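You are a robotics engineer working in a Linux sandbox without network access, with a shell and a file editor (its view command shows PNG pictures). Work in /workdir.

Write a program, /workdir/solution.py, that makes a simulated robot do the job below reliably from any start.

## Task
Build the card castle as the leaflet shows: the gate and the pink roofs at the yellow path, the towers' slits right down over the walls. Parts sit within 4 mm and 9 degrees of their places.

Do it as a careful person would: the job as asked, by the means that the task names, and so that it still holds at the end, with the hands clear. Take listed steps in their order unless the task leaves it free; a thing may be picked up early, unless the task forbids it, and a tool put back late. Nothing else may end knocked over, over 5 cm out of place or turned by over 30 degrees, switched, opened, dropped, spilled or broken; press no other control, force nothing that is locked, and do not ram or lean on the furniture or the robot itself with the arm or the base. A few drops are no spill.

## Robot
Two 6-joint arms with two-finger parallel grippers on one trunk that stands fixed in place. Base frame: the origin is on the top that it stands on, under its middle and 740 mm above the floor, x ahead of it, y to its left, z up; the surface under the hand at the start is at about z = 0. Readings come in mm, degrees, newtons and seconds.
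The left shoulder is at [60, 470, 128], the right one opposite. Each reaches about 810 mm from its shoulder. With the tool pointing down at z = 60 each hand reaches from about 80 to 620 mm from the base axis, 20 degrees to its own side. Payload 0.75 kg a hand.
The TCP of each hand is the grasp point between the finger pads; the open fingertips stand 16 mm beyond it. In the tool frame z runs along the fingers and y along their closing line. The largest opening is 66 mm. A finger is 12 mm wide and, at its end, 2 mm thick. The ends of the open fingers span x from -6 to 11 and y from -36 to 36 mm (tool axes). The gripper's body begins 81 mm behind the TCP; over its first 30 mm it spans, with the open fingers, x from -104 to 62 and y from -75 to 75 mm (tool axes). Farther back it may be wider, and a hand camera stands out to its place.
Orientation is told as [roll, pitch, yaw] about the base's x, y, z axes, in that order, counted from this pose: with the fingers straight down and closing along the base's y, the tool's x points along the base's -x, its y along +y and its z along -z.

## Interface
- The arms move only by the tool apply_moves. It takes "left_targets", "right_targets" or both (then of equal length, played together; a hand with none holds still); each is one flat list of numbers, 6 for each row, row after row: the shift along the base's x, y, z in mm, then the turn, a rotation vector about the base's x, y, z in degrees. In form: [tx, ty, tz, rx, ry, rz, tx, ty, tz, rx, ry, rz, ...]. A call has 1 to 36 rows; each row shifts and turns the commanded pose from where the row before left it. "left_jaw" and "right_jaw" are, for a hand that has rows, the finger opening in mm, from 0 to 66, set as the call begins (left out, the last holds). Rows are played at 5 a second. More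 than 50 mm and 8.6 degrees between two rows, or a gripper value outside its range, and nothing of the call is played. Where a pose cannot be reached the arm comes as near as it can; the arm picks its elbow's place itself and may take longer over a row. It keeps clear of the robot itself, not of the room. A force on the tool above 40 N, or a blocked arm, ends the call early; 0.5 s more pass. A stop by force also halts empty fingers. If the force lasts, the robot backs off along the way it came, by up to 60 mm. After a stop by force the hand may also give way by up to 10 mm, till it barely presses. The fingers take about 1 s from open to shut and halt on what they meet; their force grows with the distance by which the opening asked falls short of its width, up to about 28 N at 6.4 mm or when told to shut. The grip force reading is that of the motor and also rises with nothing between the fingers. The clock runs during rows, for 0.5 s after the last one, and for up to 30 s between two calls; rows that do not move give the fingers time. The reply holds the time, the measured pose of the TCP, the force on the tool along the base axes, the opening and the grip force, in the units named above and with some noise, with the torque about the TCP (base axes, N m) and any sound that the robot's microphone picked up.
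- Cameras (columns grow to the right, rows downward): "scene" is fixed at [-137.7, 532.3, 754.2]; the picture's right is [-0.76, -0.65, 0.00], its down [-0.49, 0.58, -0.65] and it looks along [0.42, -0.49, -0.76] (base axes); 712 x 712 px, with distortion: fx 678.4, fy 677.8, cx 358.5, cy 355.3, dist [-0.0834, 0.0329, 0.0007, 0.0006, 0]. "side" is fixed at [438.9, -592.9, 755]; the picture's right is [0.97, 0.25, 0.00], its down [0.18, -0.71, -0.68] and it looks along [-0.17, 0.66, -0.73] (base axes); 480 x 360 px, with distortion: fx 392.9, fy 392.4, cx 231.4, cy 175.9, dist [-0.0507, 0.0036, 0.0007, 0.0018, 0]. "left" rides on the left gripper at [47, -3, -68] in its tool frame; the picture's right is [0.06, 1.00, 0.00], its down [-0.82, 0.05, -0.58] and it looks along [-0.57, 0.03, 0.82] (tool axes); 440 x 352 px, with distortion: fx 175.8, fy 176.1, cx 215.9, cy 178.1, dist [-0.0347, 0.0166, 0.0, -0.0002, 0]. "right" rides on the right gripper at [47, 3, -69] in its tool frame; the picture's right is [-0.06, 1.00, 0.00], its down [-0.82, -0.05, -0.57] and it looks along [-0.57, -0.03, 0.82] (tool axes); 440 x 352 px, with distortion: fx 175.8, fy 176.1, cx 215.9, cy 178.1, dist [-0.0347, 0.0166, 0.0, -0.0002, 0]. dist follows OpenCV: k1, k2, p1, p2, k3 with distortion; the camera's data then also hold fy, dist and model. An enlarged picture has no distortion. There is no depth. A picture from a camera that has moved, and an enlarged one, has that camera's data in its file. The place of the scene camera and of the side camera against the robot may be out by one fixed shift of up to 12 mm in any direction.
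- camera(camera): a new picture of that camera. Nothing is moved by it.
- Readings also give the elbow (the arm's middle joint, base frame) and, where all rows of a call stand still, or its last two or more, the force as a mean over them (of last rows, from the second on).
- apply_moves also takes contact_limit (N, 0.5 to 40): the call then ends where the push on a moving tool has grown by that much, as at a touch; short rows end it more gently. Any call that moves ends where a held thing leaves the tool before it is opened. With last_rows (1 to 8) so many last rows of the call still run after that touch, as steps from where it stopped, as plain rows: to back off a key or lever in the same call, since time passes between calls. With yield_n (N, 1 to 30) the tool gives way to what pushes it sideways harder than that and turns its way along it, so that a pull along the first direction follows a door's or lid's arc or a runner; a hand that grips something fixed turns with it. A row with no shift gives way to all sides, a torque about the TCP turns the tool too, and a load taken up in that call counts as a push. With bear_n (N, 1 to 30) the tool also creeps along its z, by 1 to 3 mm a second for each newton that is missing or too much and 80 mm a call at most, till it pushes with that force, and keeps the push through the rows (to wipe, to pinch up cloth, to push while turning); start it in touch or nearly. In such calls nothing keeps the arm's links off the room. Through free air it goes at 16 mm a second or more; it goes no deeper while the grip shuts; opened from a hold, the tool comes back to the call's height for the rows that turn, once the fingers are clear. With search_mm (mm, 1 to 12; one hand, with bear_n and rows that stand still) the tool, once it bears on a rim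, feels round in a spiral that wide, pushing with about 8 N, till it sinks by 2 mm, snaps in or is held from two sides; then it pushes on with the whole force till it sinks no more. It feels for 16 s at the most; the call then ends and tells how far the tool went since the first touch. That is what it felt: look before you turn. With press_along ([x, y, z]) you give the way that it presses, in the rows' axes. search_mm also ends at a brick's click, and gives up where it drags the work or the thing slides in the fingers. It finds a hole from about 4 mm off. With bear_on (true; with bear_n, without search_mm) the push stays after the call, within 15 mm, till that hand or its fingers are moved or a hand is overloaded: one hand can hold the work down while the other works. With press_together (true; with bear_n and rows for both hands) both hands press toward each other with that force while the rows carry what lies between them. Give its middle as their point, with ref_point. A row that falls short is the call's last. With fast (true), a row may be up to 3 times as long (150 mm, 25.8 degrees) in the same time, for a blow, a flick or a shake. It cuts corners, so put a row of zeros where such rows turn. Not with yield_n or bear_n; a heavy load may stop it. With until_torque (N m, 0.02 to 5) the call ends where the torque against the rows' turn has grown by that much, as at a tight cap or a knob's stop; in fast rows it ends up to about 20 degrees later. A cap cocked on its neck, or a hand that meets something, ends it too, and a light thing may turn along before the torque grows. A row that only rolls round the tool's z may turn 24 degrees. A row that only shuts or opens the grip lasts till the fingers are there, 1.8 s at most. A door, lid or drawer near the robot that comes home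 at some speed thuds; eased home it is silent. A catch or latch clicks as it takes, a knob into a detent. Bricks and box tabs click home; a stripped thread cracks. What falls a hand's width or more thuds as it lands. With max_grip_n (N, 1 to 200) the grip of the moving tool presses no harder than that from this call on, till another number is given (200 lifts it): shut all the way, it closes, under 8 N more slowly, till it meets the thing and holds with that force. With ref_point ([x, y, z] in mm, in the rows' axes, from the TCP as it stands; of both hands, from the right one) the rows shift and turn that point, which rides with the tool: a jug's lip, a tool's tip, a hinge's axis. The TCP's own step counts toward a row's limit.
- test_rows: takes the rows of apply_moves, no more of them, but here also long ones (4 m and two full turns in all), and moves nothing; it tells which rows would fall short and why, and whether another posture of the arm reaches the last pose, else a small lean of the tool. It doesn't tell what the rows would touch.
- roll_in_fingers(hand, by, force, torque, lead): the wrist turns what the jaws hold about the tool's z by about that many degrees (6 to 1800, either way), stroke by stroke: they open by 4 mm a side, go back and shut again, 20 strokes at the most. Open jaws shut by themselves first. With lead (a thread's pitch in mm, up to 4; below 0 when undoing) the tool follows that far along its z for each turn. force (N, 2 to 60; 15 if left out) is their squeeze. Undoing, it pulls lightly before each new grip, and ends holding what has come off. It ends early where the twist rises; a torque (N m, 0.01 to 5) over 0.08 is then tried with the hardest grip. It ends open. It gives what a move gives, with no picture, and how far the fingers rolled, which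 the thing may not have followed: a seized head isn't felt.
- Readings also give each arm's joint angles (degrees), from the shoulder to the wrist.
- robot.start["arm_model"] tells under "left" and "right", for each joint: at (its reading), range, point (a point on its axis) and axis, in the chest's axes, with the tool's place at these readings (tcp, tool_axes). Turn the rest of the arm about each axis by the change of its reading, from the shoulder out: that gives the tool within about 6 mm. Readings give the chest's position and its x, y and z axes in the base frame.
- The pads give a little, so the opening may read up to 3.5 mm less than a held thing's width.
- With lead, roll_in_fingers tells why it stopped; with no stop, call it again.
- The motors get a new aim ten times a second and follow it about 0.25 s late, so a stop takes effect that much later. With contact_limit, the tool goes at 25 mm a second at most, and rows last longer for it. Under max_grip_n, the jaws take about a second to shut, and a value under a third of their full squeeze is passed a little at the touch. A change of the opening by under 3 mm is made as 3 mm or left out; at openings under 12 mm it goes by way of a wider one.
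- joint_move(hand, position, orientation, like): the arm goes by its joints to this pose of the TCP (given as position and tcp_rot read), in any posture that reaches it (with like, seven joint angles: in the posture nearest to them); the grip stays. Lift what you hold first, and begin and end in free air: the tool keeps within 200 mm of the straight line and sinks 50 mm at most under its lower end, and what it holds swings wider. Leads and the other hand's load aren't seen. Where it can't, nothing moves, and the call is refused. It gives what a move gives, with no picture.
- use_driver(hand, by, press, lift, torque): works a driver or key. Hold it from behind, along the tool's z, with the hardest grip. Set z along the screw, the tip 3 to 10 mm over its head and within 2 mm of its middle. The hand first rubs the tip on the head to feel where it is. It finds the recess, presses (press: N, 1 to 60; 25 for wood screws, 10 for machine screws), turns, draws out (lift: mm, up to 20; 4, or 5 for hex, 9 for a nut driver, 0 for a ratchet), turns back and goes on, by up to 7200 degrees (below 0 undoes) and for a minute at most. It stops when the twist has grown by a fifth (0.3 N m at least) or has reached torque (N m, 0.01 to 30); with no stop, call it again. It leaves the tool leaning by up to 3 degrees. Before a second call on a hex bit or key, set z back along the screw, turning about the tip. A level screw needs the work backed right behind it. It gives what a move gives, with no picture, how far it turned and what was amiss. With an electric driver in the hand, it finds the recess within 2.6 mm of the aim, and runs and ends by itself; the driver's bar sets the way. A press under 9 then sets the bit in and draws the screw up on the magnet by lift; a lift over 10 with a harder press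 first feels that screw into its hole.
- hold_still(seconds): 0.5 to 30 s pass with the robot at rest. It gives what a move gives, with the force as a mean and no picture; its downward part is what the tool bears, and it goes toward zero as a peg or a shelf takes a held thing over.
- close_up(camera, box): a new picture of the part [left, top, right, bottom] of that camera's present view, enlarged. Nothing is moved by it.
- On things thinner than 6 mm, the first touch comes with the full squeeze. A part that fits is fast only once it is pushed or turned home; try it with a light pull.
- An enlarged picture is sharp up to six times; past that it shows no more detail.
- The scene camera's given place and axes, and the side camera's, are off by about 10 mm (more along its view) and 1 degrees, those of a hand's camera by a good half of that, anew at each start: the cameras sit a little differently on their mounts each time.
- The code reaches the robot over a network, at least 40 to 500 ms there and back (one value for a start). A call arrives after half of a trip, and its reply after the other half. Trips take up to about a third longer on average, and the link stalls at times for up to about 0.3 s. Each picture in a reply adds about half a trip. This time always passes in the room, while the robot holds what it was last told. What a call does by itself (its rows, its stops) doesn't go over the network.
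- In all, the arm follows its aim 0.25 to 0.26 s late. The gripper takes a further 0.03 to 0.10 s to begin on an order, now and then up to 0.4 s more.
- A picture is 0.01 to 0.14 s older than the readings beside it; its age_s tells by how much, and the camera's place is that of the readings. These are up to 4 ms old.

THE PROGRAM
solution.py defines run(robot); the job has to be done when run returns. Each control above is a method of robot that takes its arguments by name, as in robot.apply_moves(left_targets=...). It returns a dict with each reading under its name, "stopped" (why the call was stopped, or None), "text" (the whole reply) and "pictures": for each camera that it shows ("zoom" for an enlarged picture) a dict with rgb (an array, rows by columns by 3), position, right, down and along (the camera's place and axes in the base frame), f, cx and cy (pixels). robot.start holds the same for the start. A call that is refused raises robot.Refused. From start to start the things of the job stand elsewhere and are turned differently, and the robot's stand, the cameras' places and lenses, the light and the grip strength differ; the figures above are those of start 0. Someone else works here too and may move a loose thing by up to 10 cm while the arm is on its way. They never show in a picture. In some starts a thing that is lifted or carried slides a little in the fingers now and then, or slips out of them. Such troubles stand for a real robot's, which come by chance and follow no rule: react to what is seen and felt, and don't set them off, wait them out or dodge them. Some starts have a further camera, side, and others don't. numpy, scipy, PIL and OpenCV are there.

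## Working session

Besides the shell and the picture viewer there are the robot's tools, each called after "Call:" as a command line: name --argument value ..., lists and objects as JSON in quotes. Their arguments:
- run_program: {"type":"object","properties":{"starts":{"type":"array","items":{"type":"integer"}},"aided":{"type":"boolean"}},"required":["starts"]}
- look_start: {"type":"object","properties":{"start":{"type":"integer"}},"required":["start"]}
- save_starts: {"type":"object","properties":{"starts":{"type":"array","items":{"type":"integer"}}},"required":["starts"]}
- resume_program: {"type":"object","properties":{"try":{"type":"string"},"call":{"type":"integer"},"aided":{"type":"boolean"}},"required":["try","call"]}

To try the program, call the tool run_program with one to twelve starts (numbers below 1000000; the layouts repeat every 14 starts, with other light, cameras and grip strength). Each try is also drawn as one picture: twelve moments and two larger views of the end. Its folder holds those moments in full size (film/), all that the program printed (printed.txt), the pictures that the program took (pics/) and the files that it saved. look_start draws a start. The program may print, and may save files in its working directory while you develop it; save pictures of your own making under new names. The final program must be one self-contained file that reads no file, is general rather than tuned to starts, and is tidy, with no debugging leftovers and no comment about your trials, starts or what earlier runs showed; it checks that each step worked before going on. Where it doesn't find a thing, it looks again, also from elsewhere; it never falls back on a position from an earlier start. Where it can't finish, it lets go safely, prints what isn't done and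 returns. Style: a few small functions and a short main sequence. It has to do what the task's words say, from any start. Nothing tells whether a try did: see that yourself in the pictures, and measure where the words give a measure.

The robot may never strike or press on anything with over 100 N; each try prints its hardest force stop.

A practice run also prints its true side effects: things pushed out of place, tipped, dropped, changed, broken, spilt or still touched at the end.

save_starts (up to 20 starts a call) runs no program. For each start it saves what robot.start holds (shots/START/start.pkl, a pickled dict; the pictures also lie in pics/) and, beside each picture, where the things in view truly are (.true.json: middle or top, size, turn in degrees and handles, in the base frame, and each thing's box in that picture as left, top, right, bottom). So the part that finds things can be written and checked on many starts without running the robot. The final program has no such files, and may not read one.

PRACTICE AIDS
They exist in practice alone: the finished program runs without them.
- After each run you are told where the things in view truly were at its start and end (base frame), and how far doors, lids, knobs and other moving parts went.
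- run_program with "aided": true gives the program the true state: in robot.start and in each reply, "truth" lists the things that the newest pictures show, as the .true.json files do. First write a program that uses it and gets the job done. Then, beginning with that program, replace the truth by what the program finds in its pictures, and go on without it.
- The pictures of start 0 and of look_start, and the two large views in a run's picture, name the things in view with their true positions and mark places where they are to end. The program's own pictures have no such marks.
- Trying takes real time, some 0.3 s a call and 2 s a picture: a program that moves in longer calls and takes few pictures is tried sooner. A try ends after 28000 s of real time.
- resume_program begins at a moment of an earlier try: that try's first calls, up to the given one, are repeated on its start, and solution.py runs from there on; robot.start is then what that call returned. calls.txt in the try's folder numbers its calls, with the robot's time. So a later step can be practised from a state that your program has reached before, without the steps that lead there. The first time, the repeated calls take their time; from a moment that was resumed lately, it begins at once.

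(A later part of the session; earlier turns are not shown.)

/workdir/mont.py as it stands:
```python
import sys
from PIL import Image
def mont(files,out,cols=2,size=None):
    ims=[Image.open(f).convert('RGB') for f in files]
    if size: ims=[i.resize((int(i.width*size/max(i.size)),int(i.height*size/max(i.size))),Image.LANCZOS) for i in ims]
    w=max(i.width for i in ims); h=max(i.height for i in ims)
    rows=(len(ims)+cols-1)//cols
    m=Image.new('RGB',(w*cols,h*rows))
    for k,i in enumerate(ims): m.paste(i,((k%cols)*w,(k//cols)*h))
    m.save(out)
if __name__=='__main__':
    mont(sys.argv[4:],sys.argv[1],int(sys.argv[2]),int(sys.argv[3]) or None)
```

View /tmp/a.png

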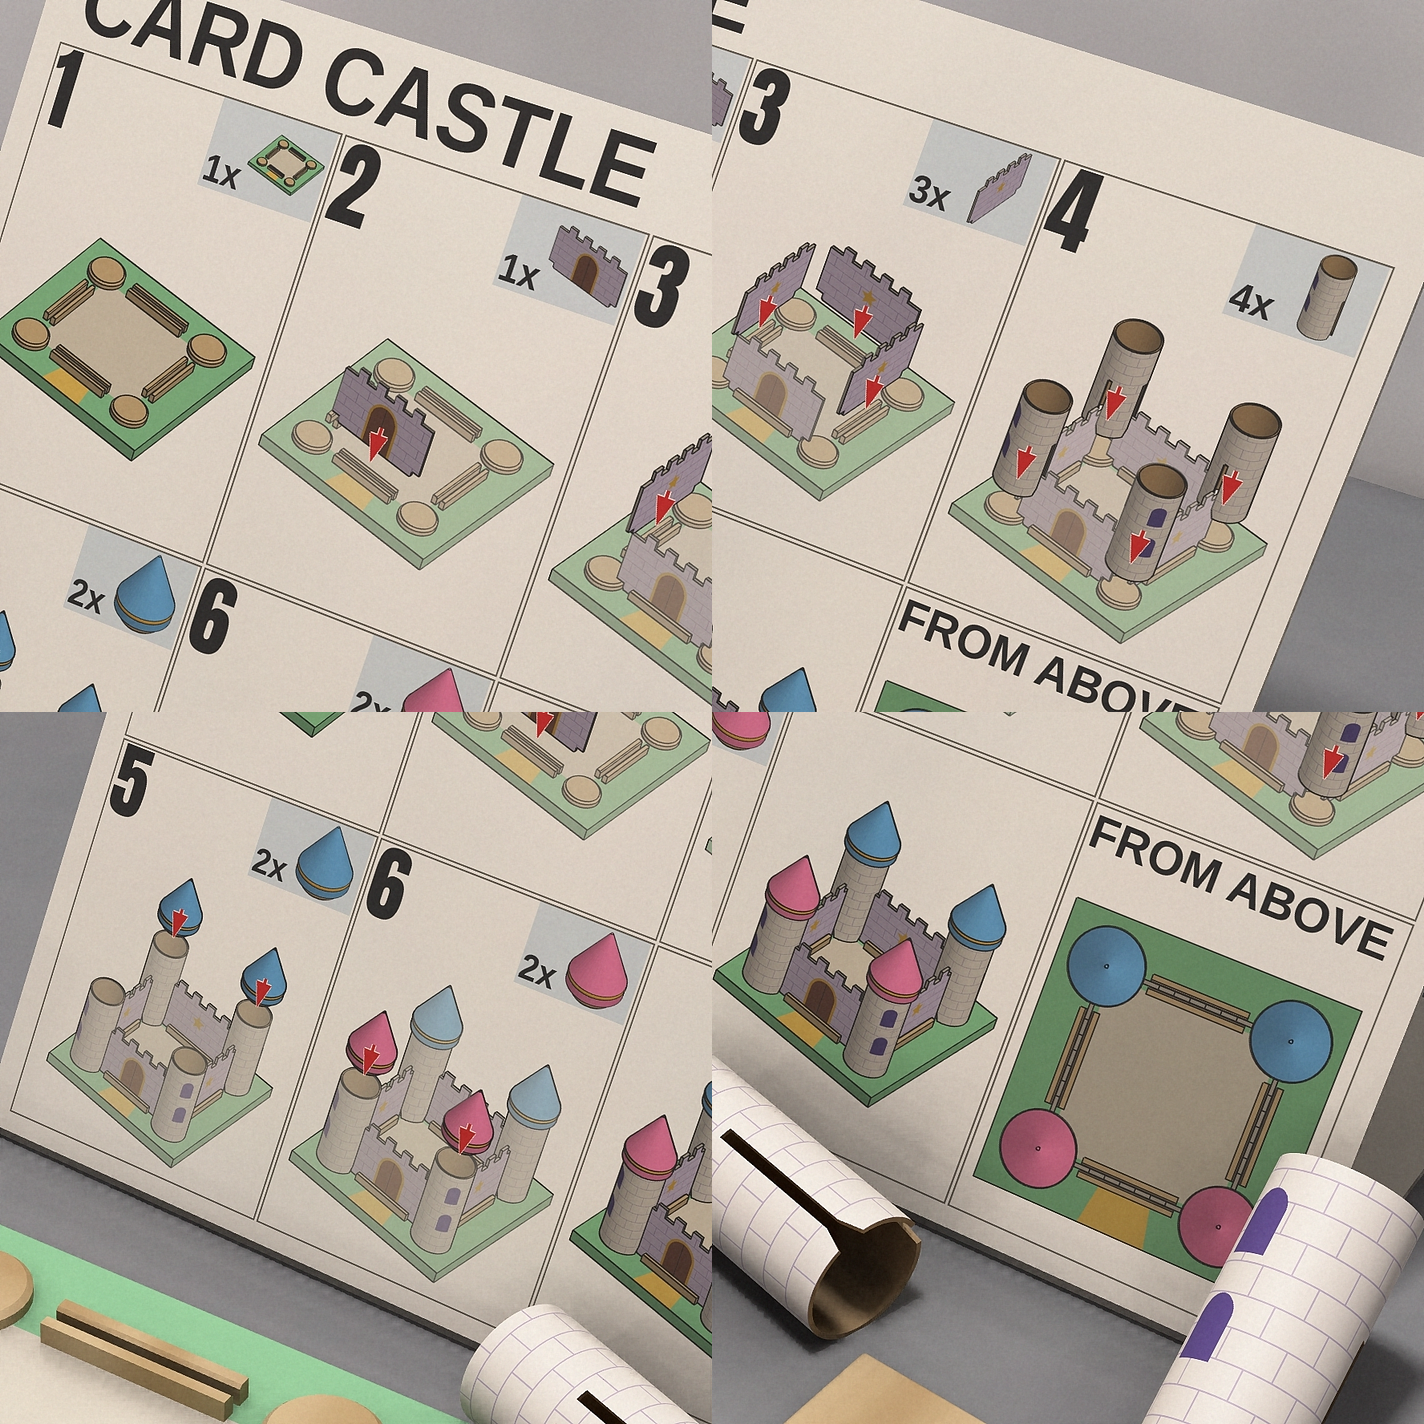

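View /tmp/b.png

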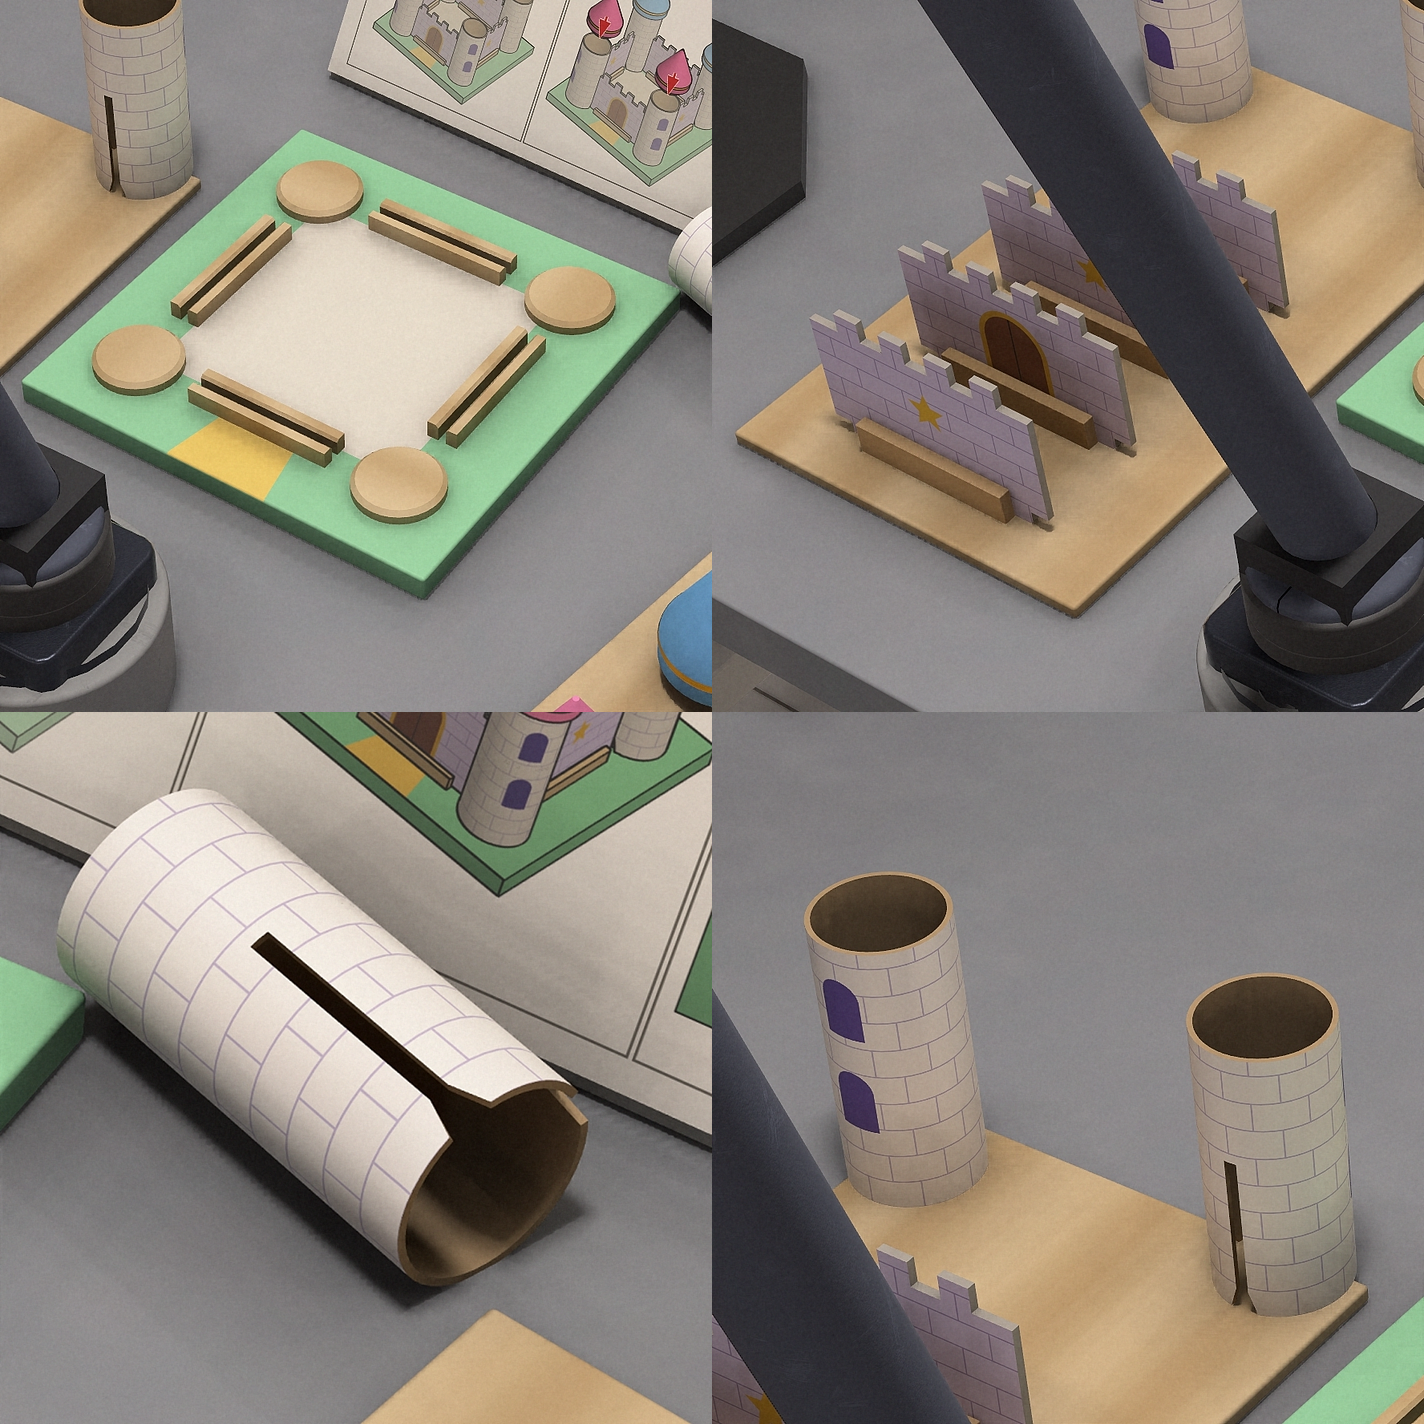

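View /workdir/runs/002_start1/z_roofs.png

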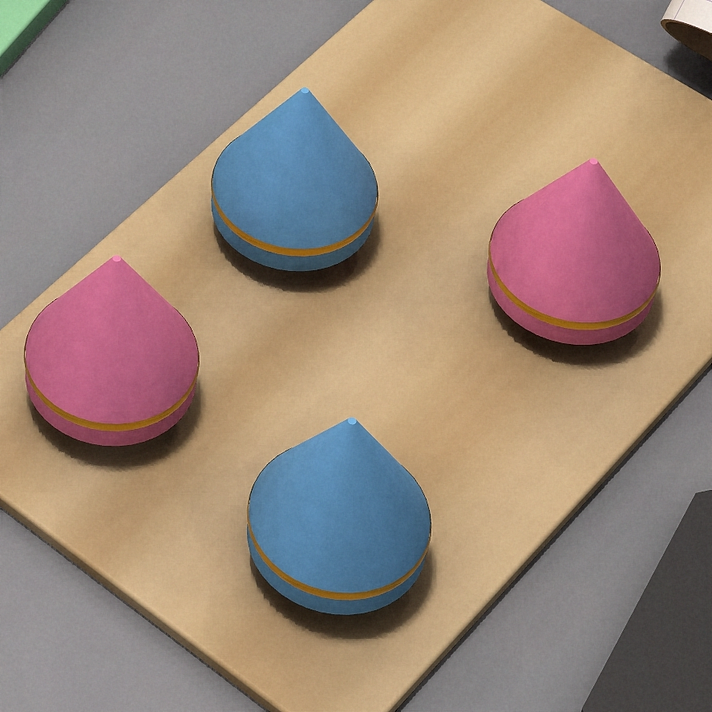

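View /workdir/runs/002_start1/film.png

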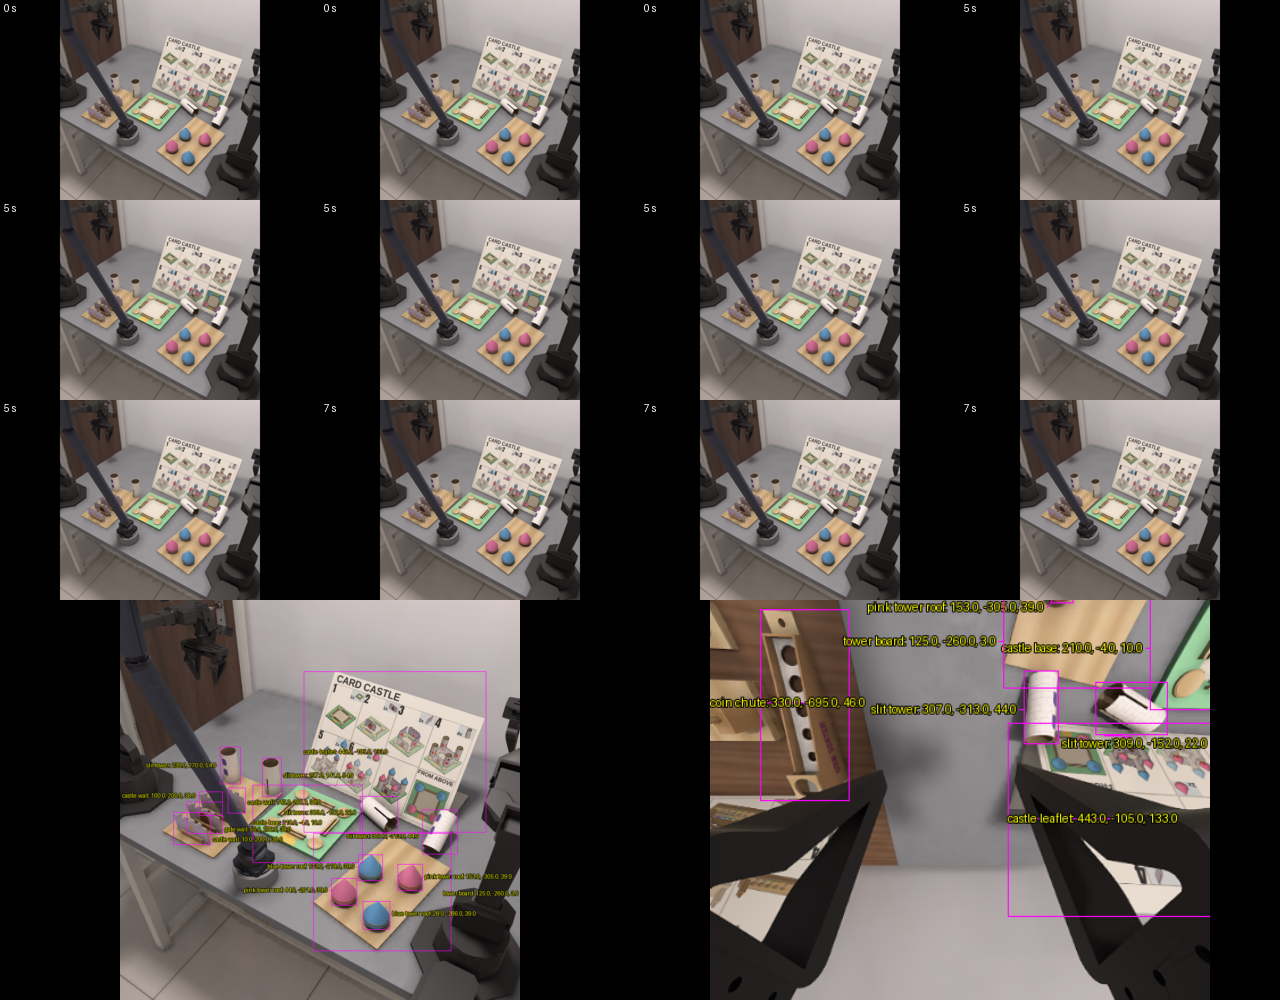

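```bash
cd /workdir; cat > solution.py <<'E'
import numpy as np, pickle, time, os
from scipy.spatial.transform import Rotation as Ro
R0=np.diag([-1.,1,-1])
def pose(r,h): return np.array(r[h+'_position']), Ro.from_euler('xyz',r[h+'_tcp_rot'],degrees=True).as_matrix()
def run(robot):
    print(os.getcwd(), os.cpu_count())
    log=[]
    r=robot.start
    h='left'
    cp,cR=pose(r,h)
    def go(p,R,**kw):
        nonlocal cp,cR,r
        d=np.array(p)-cp; w=Ro.from_matrix(R@cR.T).as_rotvec(degrees=True)
        n=int(max(1,np.ceil(np.linalg.norm(d)/40),np.ceil(np.linalg.norm(w)/8)))
        t=time.time()
        r=robot.apply_moves(**{h+'_targets':list(np.r_[d,w]/n)*n},**kw)
        cp,cR=np.array(p,float),R
        m,mR=pose(r,h)
        print('go',np.round(cp,1),'err',np.round(m-cp,1),np.round(Ro.from_matrix(mR@cR.T).as_rotvec(degrees=True),1),r['time'],r['stopped'],r[h+'_force'],r[h+'_joint angles'],list(r['pictures']),round(time.time()-t,2))
    def snap(tag):
        t=time.time()
        q=robot.camera(camera=h)
        log.append((tag,{k:v for k,v in r.items() if k!='pictures'},{k:(dict(v) ) for k,v in q['pictures'].items()}))
        print('snap',time.time()-t, q['text'][:200], list(q))
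    E=lambda *a: Ro.from_euler('xyz',a,degrees=True).as_matrix()
    go([330,300,300],E(0,0,0)); print(r['text']); print(type(r['pictures']))
    go([220,0,200],E(0,0,0)); snap('a')
    r=robot.hold_still(seconds=2); print(r['text'])
    go([200,0,130],E(0,0,0)); snap('b')
    go([200,0,130],E(0,0,-90)); snap('c')
    go([200,0,80],E(0,0,-90)); snap('d')
    for d in [(1,0,0)]*4+[(-1,0,0)]*4+[(0,1,0)]*8+[(0,-1,0)]*8+[(0,0,1)]*6+[(0,0,-1)]*6:
        go(cp+d,cR)
    snap('e')
    go([200,0,80],E(0,0,-180)); snap('f')
    t=time.time(); q=robot.close_up(camera=h,box=[150,20,290,132]); print(time.time()-t,q['text']); log.append(('z',None,{k:dict(v) for k,v in q['pictures'].items()}))
    print(robot.test_rows(left_targets=[0,-200,0,0,0,0])['text'])
    print(robot.test_rows(left_targets=[-200,0,0,0,0,0]))
    pickle.dump(log,open('log.pkl','wb'))
E
```

```text
(no output)
```

Call:
run_program --starts '[3]'

```text
start 3: the program ran to its end; ended at 49 s after 52 calls; force stops 0; side effects: none; picture: runs/003_start3/film.png
truly, at the start (base frame, mm): castle base middle [201.0, -26.0, 10.0], turned -92.0 degrees; gate wall middle [44.0, 218.0, 38.0], turned -93.0 degrees; slit tower middle [201.0, 281.0, 54.0], turned -106.0 degrees; pink tower roof middle [36.0, -179.0, 39.0], turned -73.0 degrees; castle wall middle [89.0, 216.0, 38.0], turned -93.0 degrees; slit tower middle [209.0, 144.0, 54.0], turned 170.0 degrees; pink tower roof middle [142.0, -301.0, 39.0], turned 83.0 degrees; castle wall middle [134.0, 214.0, 38.0], turned -93.0 degrees; slit tower middle [248.0, -195.0, 54.0], turned 52.0 degrees; blue tower roof middle [26.0, -288.0, 39.0], turned -60.0 degrees; castle wall middle [-1.0, 220.0, 38.0], turned -93.0 degrees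; slit tower middle [273.0, -325.0, 54.0], turned 22.0 degrees; blue tower roof middle [152.0, -215.0, 39.0], turned 83.0 degrees; tower board middle [147.0, -258.0, 3.0], turned -97.0 degrees; coin chute middle [330.0, -695.0, 46.0], turned -180.0 degrees; castle leaflet middle [443.0, -65.0, 133.0], turned -90.0 degrees
truly, at the end (base frame, mm): castle base middle [201.0, -26.0, 10.0], turned -92.0 degrees; gate wall middle [44.0, 218.0, 38.0], turned -93.0 degrees; slit tower middle [201.0, 281.0, 54.0], turned -106.0 degrees; pink tower roof middle [36.0, -179.0, 39.0], turned -73.0 degrees; castle wall middle [89.0, 216.0, 38.0], turned -93.0 degrees; slit tower middle [209.0, 144.0, 54.0], turned 170.0 degrees; pink tower roof middle [142.0, -301.0, 39.0], turned 83.0 degrees; castle wall middle [134.0, 214.0, 38.0], turned -93.0 degrees; slit tower middle [248.0, -195.0, 54.0], turned 52.0 degrees; blue tower roof middle [26.0, -288.0, 39.0], turned -60.0 degrees; castle wall middle [-1.0, 220.0, 38.0], turned -93.0 degrees; slit tower middle [273.0, -325.0, 54.0], turned 22.0 degrees; blue tower roof middle [152.0, -215.0, 39.0], turned 83.0 degrees; castle leaflet middle [443.0, -65.0, 133.0], turned -90.0 degrees; wall board middle [114.0, 215.0, 10.0], turned -93.0 degrees; tower board middle [147.0, -258.0, 3.0], turned -97.0 degrees
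 29.5, 0.0, 76.6, 0.2, 74.1, -16.9] [] 0.2
go [200.   0.  81.] err [ 0.   3.2 -3.1] [0.2 0.2 0. ] 35.1 None [-1.1, 6.0, -1.5] [73.2, 29.5, 0.0, 76.4, 0.2, 74.4, -16.8] [] 0.41
go [200.   0.  82.] err [ 0.   3.3 -4. ] [0.2 0.3 0. ] 36.0 None [-2.7, 3.1, -1.2] [73.2, 29.5, 0.0, 76.4, 0.2, 74.4, -16.8] [] 0.2
go [200.   0.  83.] err [ 0.   3.5 -4.2] [0.3 0.3 0. ] 36.9 None [-1.3, 5.7, -0.8] [73.2, 29.5, 0.0, 76.2, 0.2, 74.7, -16.8] [] 0.2
go [200.   0.  84.] err [ 0.   3.4 -5.1] [0.3 0.3 0. ] 37.7 None [-1.3, 5.3, -0.1] [73.2, 29.5, 0.0, 76.2, 0.2, 74.7, -16.8] [] 0.2
go [200.   0.  85.] err [ 0.1  3.6 -4.9] [0.4 0.3 0. ] 38.6 None [-1.4, 5.8, -1.1] [73.2, 29.5, 0.0, 76.0, 0.2, 75.0, -16.8] [] 0.21
go [200.   0.  86.] err [ 0.   3.6 -5.8] [0.4 0.3 0. ] 39.5 None [0.1, 2.3, -1.1] [73.2, 29.5, 0.0, 75.9, 0.2, 75.1, -16.8] [] 0.2
go [200.   0.  85.] err [ 0.1  3.6 -4.7] [0.4 0.3 0. ] 40.3 None [-0.7, 2.8, -2.0] [73.2, 29.5, 0.0, 75.9, 0.2, 75.1, -16.8] [] 0.4
go [200.   0.  84.] err [ 0.1  3.5 -3.6] [0.4 0.3 0. ] 41.2 None [0.1, 1.1, -0.1] [73.2, 29.5, 0.0, 75.9, 0.2, 75.1, -16.8] [] 0.2
go [200.   0.  83.] err [ 0.1  3.3 -2.7] [0.4 0.3 0. ] 42.1 None [-1.0, -0.5, 1.7] [73.2, 29.5, 0.0, 75.9, 0.2, 75.1, -16.8] [] 0.21
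go [200.   0.  82.] err [ 0.3  2.8 -1.9] [0.2 0.3 0. ] 43.0 None [0.7, 0.3, 0.3] [73.2, 29.5, 0.0, 75.9, 0.2, 74.9, -16.8] [] 0.2
go [200.   0.  81.] err [ 0.1  2.2 -0.9] [-0.   0.2 -0. ] 43.9 None [1.0, -0.9, 1.7] [73.2, 29.5, 0.0, 75.9, 0.2, 74.7, -16.8] [] 0.2
go [200.   0.  80.] err [ 0.3  1.7 -0.2] [-0.1  0.2 -0. ] 44.8 None [0.9, -1.0, 2.0] [73.2, 29.5, 0.0, 75.9, 0.2, 74.5, -16.8] [] 0.21
snap 0.4809551239013672 taken ['stopped', 'text', 'taken', 'pictures']
go [200.   0.  80.] err [-1.9  2.6 -2.1] [0.9 1.2 0.2] 48.1 None [-0.5, 2.2, 0.3] [73.2, 30.2, 0.0, 75.3, 0.9, 75.7, -106.9] [] 0.69
snap 0.49920201301574707 taken ['stopped', 'text', 'taken', 'pictures']
0.24753808975219727 3.06 times; it has an f, cx and cy of its own
left hand would fall short: row 1 (row 1: the arm is stretched; short by 101.0 mm and 0.0 degrees; no clear posture reaches the last pose from here)
{'stopped': None, 'text': "left hand would fall short: row 1 (row 1: the arm would meet the robot's body; short by 167.0 mm and 0.0 degrees; no clear posture reaches the last pose from here)", 'left hand would fall short': "row 1 (row 1: the arm would meet the robot's body; short by 167.0 mm and 0.0 degrees; no clear posture reaches the last pose from here)", 'pictures': {}}
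```

```bash
cd /workdir; cat runs/003*/printed.txt | cut -c1-330; ls runs/003*/pics | wc -l
```

```text
/workdir/runs/003_start3 2
go [330. 300. 300.] err [-1.5 -1.   1.3] [ 0.5 -0.1 -0.2] 1.8 None [-2.8, 1.9, -2.2] [32.8, -6.2, 0.0, 83.1, -0.4, 103.3, 32.4] [] 0.46
time: 1.8
left_position: [328.5, 299.0, 301.3]
left_tcp_rot: [0.5, -0.1, -0.2]
left_force: [-2.8, 1.9, -2.2]
left_moment: [-0.06, -0.01, -0.01]
left_gripper_width: 66.0
left_grip_force: 0.1
left_joint angles: [32.8, -6.2, 0.0, 83.1, -0.4, 103.3, 32.4]
left_elbow: [82.1, 456.0, 433.0]
right_position: [275.7, -430.9, 288.5]
right_tcp_rot: [-0.2, 0.6, 0.1]
right_force: [1.7, 0.0, -0.1]
right_moment: [-0.05, -0.02, -0.02]
right_gripper_width: 66.0
right_grip_force: 0.1
right_joint angles: [10.3, -24.8, 0.0, 102.7, 0.0, 102.8, 10.1]
right_elbow: [-11.0, -483.1, 425.1]
left joints allow a turn about the tool's z of: [200.0, -140.0]
chest position: [-0.1, -0.0, 127.9]
chest axes: [[1.0, 0.0, 0.0], [0.0, 1.0, 0.0], [0.0, 0.0, 1.0]]
<class 'dict'>
go [220.   0. 200.] err [-1.5  0.9 -0.1] [ 1.  -0.5 -0.2] 4.3 None [-2.0, 6.7, -2.1] [71.7, 29.8, 0.0, 52.4, -0.8, 98.6, 71.3] [] 0.56
snap 0.3628864288330078 taken ['stopped', 'text', 'taken', 'pictures']
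time: 7.2
left_position: [219.1, -0.1, 200.5]
left_tcp_rot: [0.9, -0.6, -0.1]
left_force: [-2.5, 6.8, -2.7]
left_mean force: [-2.14, 6.96, -2.86]
left_moment: [-0.11, 0.03, -0.03]
left_gripper_width: 66.0
left_grip_force: 0.0
left_joint angles: [71.7, 30.0, 0.0, 51.9, -0.8, 98.8, 71.4]
left_elbow: [124.1, 279.0, 357.8]
right_position: [275.7, -430.9, 288.4]
right_tcp_rot: [-0.1, 0.6, 0.1]
right_force: [0.1, -0.5, 0.8]
right_mean force: [0.3, 0.4, 0.35]
right_moment: [-0.06, -0.02, 0.0]
right_gripper_width: 66.0
right_grip_force: 0.0
right_joint angles: [10.3, -24.8, 0.0, 102.7, 0.0, 102.8, 10.1]
right_elbow: [-11.0, -483.1, 425.1]
chest position: [-0.1, -0.0, 127.9]
chest axes: [[1.0, 0.0, 0.0], [0.0, 1.0, 0.0], [0.0, 0.0, 1.0]]
go [200.   0. 130.] err [ 1.3 -1.  -8.2] [ 1.9 -0.4  0. ] 8.3 None [2.9, -6.9, 1.1] [73.6, 29.7, 0.0, 67.6, -0.8, 84.5, 73.7] [] 0.49
snap 0.28157877922058105 taken ['stopped', 'text', 'taken', 'pictures']
go [200.   0. 130.] err [ -0.9   1.8 -11. ] [1.1 0.6 0.3] 11.6 None [0.6, -5.0, 1.0] [73.4, 28.6, 0.0, 69.8, 0.2, 82.8, -16.4] [] 0.72
snap 0.32697176933288574 taken ['stopped', 'text', 'taken', 'pictures']
go [200.   0.  80.] err [-0.2  0.1  3.4] [-0.3  0.2  0.2] 12.9 None [0.6, -0.3, 1.7] [73.3, 29.5, 0.0, 75.3, 0.2, 75.0, -16.6] [] 0.28
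snap 0.5239331722259521 taken ['stopped', 'text', 'taken', 'pictures']
go [201.   0.  80.] err [-0.9  0.2  2.7] [-0.3  0.2  0.1] 14.1 None [0.1, -1.0, 2.1] [73.3, 29.5, 0.0, 75.4, 0.2, 74.9, -16.7] [] 0.22
go [202.   0.  80.] err [-0.9  0.8  1.6] [-0.3  0.2  0.1] 14.9 None [0.5, -0.8, 2.4] [73.2, 29.6, 0.0, 75.6, 0.2, 74.7, -16.8] [] 0.2
go [203.   0.  80.] err [-1.5  0.9  1.3] [-0.2  0.2 -0. ] 15.8 None [0.6, 0.5, 0.9] [73.1, 29.6, 0.0, 75.6, 0.2, 74.7, -16.9] [] 0.2
go [204.   0.  80.] err [-1.   1.4  0.6] [-0.2  0.2  0.1] 16.7 None [0.3, -1.7, 2.1] [73.0, 29.6, 0.0, 75.7, 0.2, 74.6, -17.1] [] 0.2
go [203.   0.  80.] err [0.  1.5 0.4] [-0.2  0.2  0.1] 17.6 None [-0.8, -0.2, 0.7] [73.0, 29.6, 0.0, 75.7, 0.2, 74.6, -17.1] [] 0.2
go [202.   0.  80.] err [1.  1.5 0.2] [-0.2  0.2  0.1] 18.4 None [0.5, -0.5, 1.5] [72.9, 29.6, 0.0, 75.7, 0.2, 74.6, -17.1] [] 0.21
go [201.   0.  80.] err [1.9 1.6 0.2] [-0.2  0.2  0.1] 19.3 None [0.9, -0.6, 1.5] [73.0, 29.6, 0.0, 75.7, 0.2, 74.6, -17.1] [] 0.4
go [200.   0.  80.] err [ 0.4  1.8 -1. ] [-0.   0.2 -0. ] 20.2 None [0.3, -1.9, 2.0] [73.2, 29.6, 0.0, 76.0, 0.2, 74.5, -16.9] [] 0.2
go [200.   1.  80.] err [ 0.   1.9 -2.7] [0.2 0.3 0. ] 21.1 None [1.2, -2.5, 0.8] [73.2, 29.6, 0.0, 76.3, 0.2, 74.3, -16.9] [] 0.2
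go [200.   2.  80.] err [-0.4  2.3 -4.8] [0.4 0.3 0. ] 21.9 None [0.6, -3.7, 0.9] [73.2, 29.6, 0.0, 76.7, 0.2, 74.2, -16.9] [] 0.2
go [200.   3.  80.] err [-0.7  2.1 -5.7] [0.6 0.4 0. ] 22.8 None [1.1, -4.4, 0.1] [73.2, 29.6, 0.0, 76.9, 0.2, 74.2, -16.9] [] 0.21
go [200.   4.  80.] err [-0.7  1.2 -5.8] [0.6 0.4 0. ] 23.7 None [0.9, -6.0, -0.1] [73.2, 29.6, 0.0, 76.9, 0.2, 74.2, -16.9] [] 0.21
go [200.   5.  80.] err [-1.2  2.2 -8.6] [0.8 0.5 0. ] 24.5 None [2.2, -5.9, -1.1] [73.2, 29.6, 0.0, 77.5, 0.2, 73.9, -16.9] [] 0.39
go [200.   6.  80.] err [ -1.7   2.7 -10.7] [1.1 0.5 0. ] 25.4 None [2.9, -7.1, -0.7] [73.2, 29.6, 0.0, 78.0, 0.2, 73.7, -16.9] [] 0.19
go [200.   7.  80.] err [ -1.8   2.6 -11.8] [1.2 0.6 0. ] 26.3 None [2.1, -7.8, -1.3] [73.2, 29.5, 0.0, 78.3, 0.2, 73.6, -16.9] [] 0.2
go [200.   8.  80.] err [ -2.    2.4 -11.8] [1.2 0.6 0. ] 27.2 None [2.4, -7.3, -0.7] [73.2, 29.4, 0.0, 78.5, 0.2, 73.5, -16.9] [] 0.19
go [200.   7.  80.] err [ -2.    3.5 -11.7] [1.2 0.6 0. ] 28.1 None [3.1, -6.8, -0.2] [73.2, 29.4, 0.0, 78.5, 0.2, 73.5, -16.9] [] 0.19
go [200.   6.  80.] err [ -2.    4.4 -11.5] [1.2 0.6 0. ] 28.9 None [0.2, -0.2, -2.0] [73.2, 29.3, 0.0, 78.5, 0.2, 73.5, -16.9] [] 0.19
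go [200.   5.  80.] err [ -1.9   4.9 -10.6] [1.1 0.5 0. ] 29.8 None [-1.3, 1.6, -1.8] [73.2, 29.3, 0.0, 78.4, 0.2, 73.5, -16.9] [] 0.38
go [200.   4.  80.] err [-1.4  4.2 -8.8] [0.8 0.4 0. ] 30.7 None [-0.7, 1.0, -1.1] [73.2, 29.3, 0.0, 78.0, 0.2, 73.6, -16.9] [] 0.19
go [200.   3.  80.] err [-1.2  4.5 -7.5] [0.6 0.4 0. ] 31.5 None [-0.9, 3.7, -1.6] [73.2, 29.3, 0.0, 77.8, 0.2, 73.6, -16.9] [] 0.2
go [200.   2.  80.] err [-0.6  3.5 -5. ] [0.3 0.3 0. ] 32.5 None [-1.2, 4.7, -0.8] [73.2, 29.3, 0.0, 77.3, 0.2, 73.8, -16.9] [] 0.21
go [200.   1.  80.] err [-0.6  4.  -3.5] [0.2 0.3 0. ] 33.4 None [-0.7, 5.3, -0.4] [73.2, 29.3, 0.0, 77.0, 0.2, 74.0, -16.9] [] 0.2
go [200.   0.  80.] err [ 0.1  3.6 -3.1] [0.1 0.2 0. ] 34.2 None [-2.3, 6.5, -1.6] [73.2, 29.5, 0.0, 76.6, 0.2, 74.1, -16.9] [] 0.2
go [200.   0.  81.] err [ 0.   3.2 -3.1] [0.2 0.2 0. ] 35.1 None [-1.1, 6.0, -1.5] [73.2, 29.5, 0.0, 76.4, 0.2, 74.4, -16.8] [] 0.41
go [200.   0.  82.] err [ 0.   3.3 -4. ] [0.2 0.3 0. ] 36.0 None [-2.7, 3.1, -1.2] [73.2, 29.5, 0.0, 76.4, 0.2, 74.4, -16.8] [] 0.2
go [200.   0.  83.] err [ 0.   3.5 -4.2] [0.3 0.3 0. ] 36.9 None [-1.3, 5.7, -0.8] [73.2, 29.5, 0.0, 76.2, 0.2, 74.7, -16.8] [] 0.2
go [200.   0.  84.] err [ 0.   3.4 -5.1] [0.3 0.3 0. ] 37.7 None [-1.3, 5.3, -0.1] [73.2, 29.5, 0.0, 76.2, 0.2, 74.7, -16.8] [] 0.2
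go [200.   0.  85.] err [ 0.1  3.6 -4.9] [0.4 0.3 0. ] 38.6 None [-1.4, 5.8, -1.1] [73.2, 29.5, 0.0, 76.0, 0.2, 75.0, -16.8] [] 0.21
go [200.   0.  86.] err [ 0.   3.6 -5.8] [0.4 0.3 0. ] 39.5 None [0.1, 2.3, -1.1] [73.2, 29.5, 0.0, 75.9, 0.2, 75.1, -16.8] [] 0.2
go [200.   0.  85.] err [ 0.1  3.6 -4.7] [0.4 0.3 0. ] 40.3 None [-0.7, 2.8, -2.0] [73.2, 29.5, 0.0, 75.9, 0.2, 75.1, -16.8] [] 0.4
go [200.   0.  84.] err [ 0.1  3.5 -3.6] [0.4 0.3 0. ] 41.2 None [0.1, 1.1, -0.1] [73.2, 29.5, 0.0, 75.9, 0.2, 75.1, -16.8] [] 0.2
go [200.   0.  83.] err [ 0.1  3.3 -2.7] [0.4 0.3 0. ] 42.1 None [-1.0, -0.5, 1.7] [73.2, 29.5, 0.0, 75.9, 0.2, 75.1, -16.8] [] 0.21
go [200.   0.  82.] err [ 0.3  2.8 -1.9] [0.2 0.3 0. ] 43.0 None [0.7, 0.3, 0.3] [73.2, 29.5, 0.0, 75.9, 0.2, 74.9, -16.8] [] 0.2
go [200.   0.  81.] err [ 0.1  2.2 -0.9] [-0.   0.2 -0. ] 43.9 None [1.0, -0.9, 1.7] [73.2, 29.5, 0.0, 75.9, 0.2, 74.7, -16.8] [] 0.2
go [200.   0.  80.] err [ 0.3  1.7 -0.2] [-0.1  0.2 -0. ] 44.8 None [0.9, -1.0, 2.0] [73.2, 29.5, 0.0, 75.9, 0.2, 74.5, -16.8] [] 0.21
snap 0.4809551239013672 taken ['stopped', 'text', 'taken', 'pictures']
go [200.   0.  80.] err [-1.9  2.6 -2.1] [0.9 1.2 0.2] 48.1 None [-0.5, 2.2, 0.3] [73.2, 30.2, 0.0, 75.3, 0.9, 75.7, -106.9] [] 0.69
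snap 0.49920201301574707 taken ['stopped', 'text', 'taken', 'pictures']
0.24753808975219727 3.06 times; it has an f, cx and cy of its own
left hand would fall short: row 1 (row 1: the arm is stretched; short by 101.0 mm and 0.0 degrees; no clear posture reaches the last pose from here)
{'stopped': None, 'text': "left hand would fall short: row 1 (row 1: the arm would meet the robot's body; short by 167.0 mm and 0.0 degrees; no clear posture reaches the last pose from here)", 'left hand would fall short': "row 1 (row 1: the arm would meet the robot's body; short by 167.0 mm and 0.0 degrees; no clear posture rea
22
```

```bash
cd /workdir/runs/003_start3; ls pics; python3 /workdir/mont.py /tmp/a.png 3 600 $(ls pics/*.png | grep -v 000_)
```

```text
000_left.json
000_left.png
000_right.json
000_right.png
000_scene.json
000_scene.png
000_side.json
000_side.png
003_left.json
003_left.png
007_left.json
007_left.png
009_left.json
009_left.png
012_left.json
012_left.png
055_left.json
055_left.png
057_left.json
057_left.png
058_zoom.json
058_zoom.png
```

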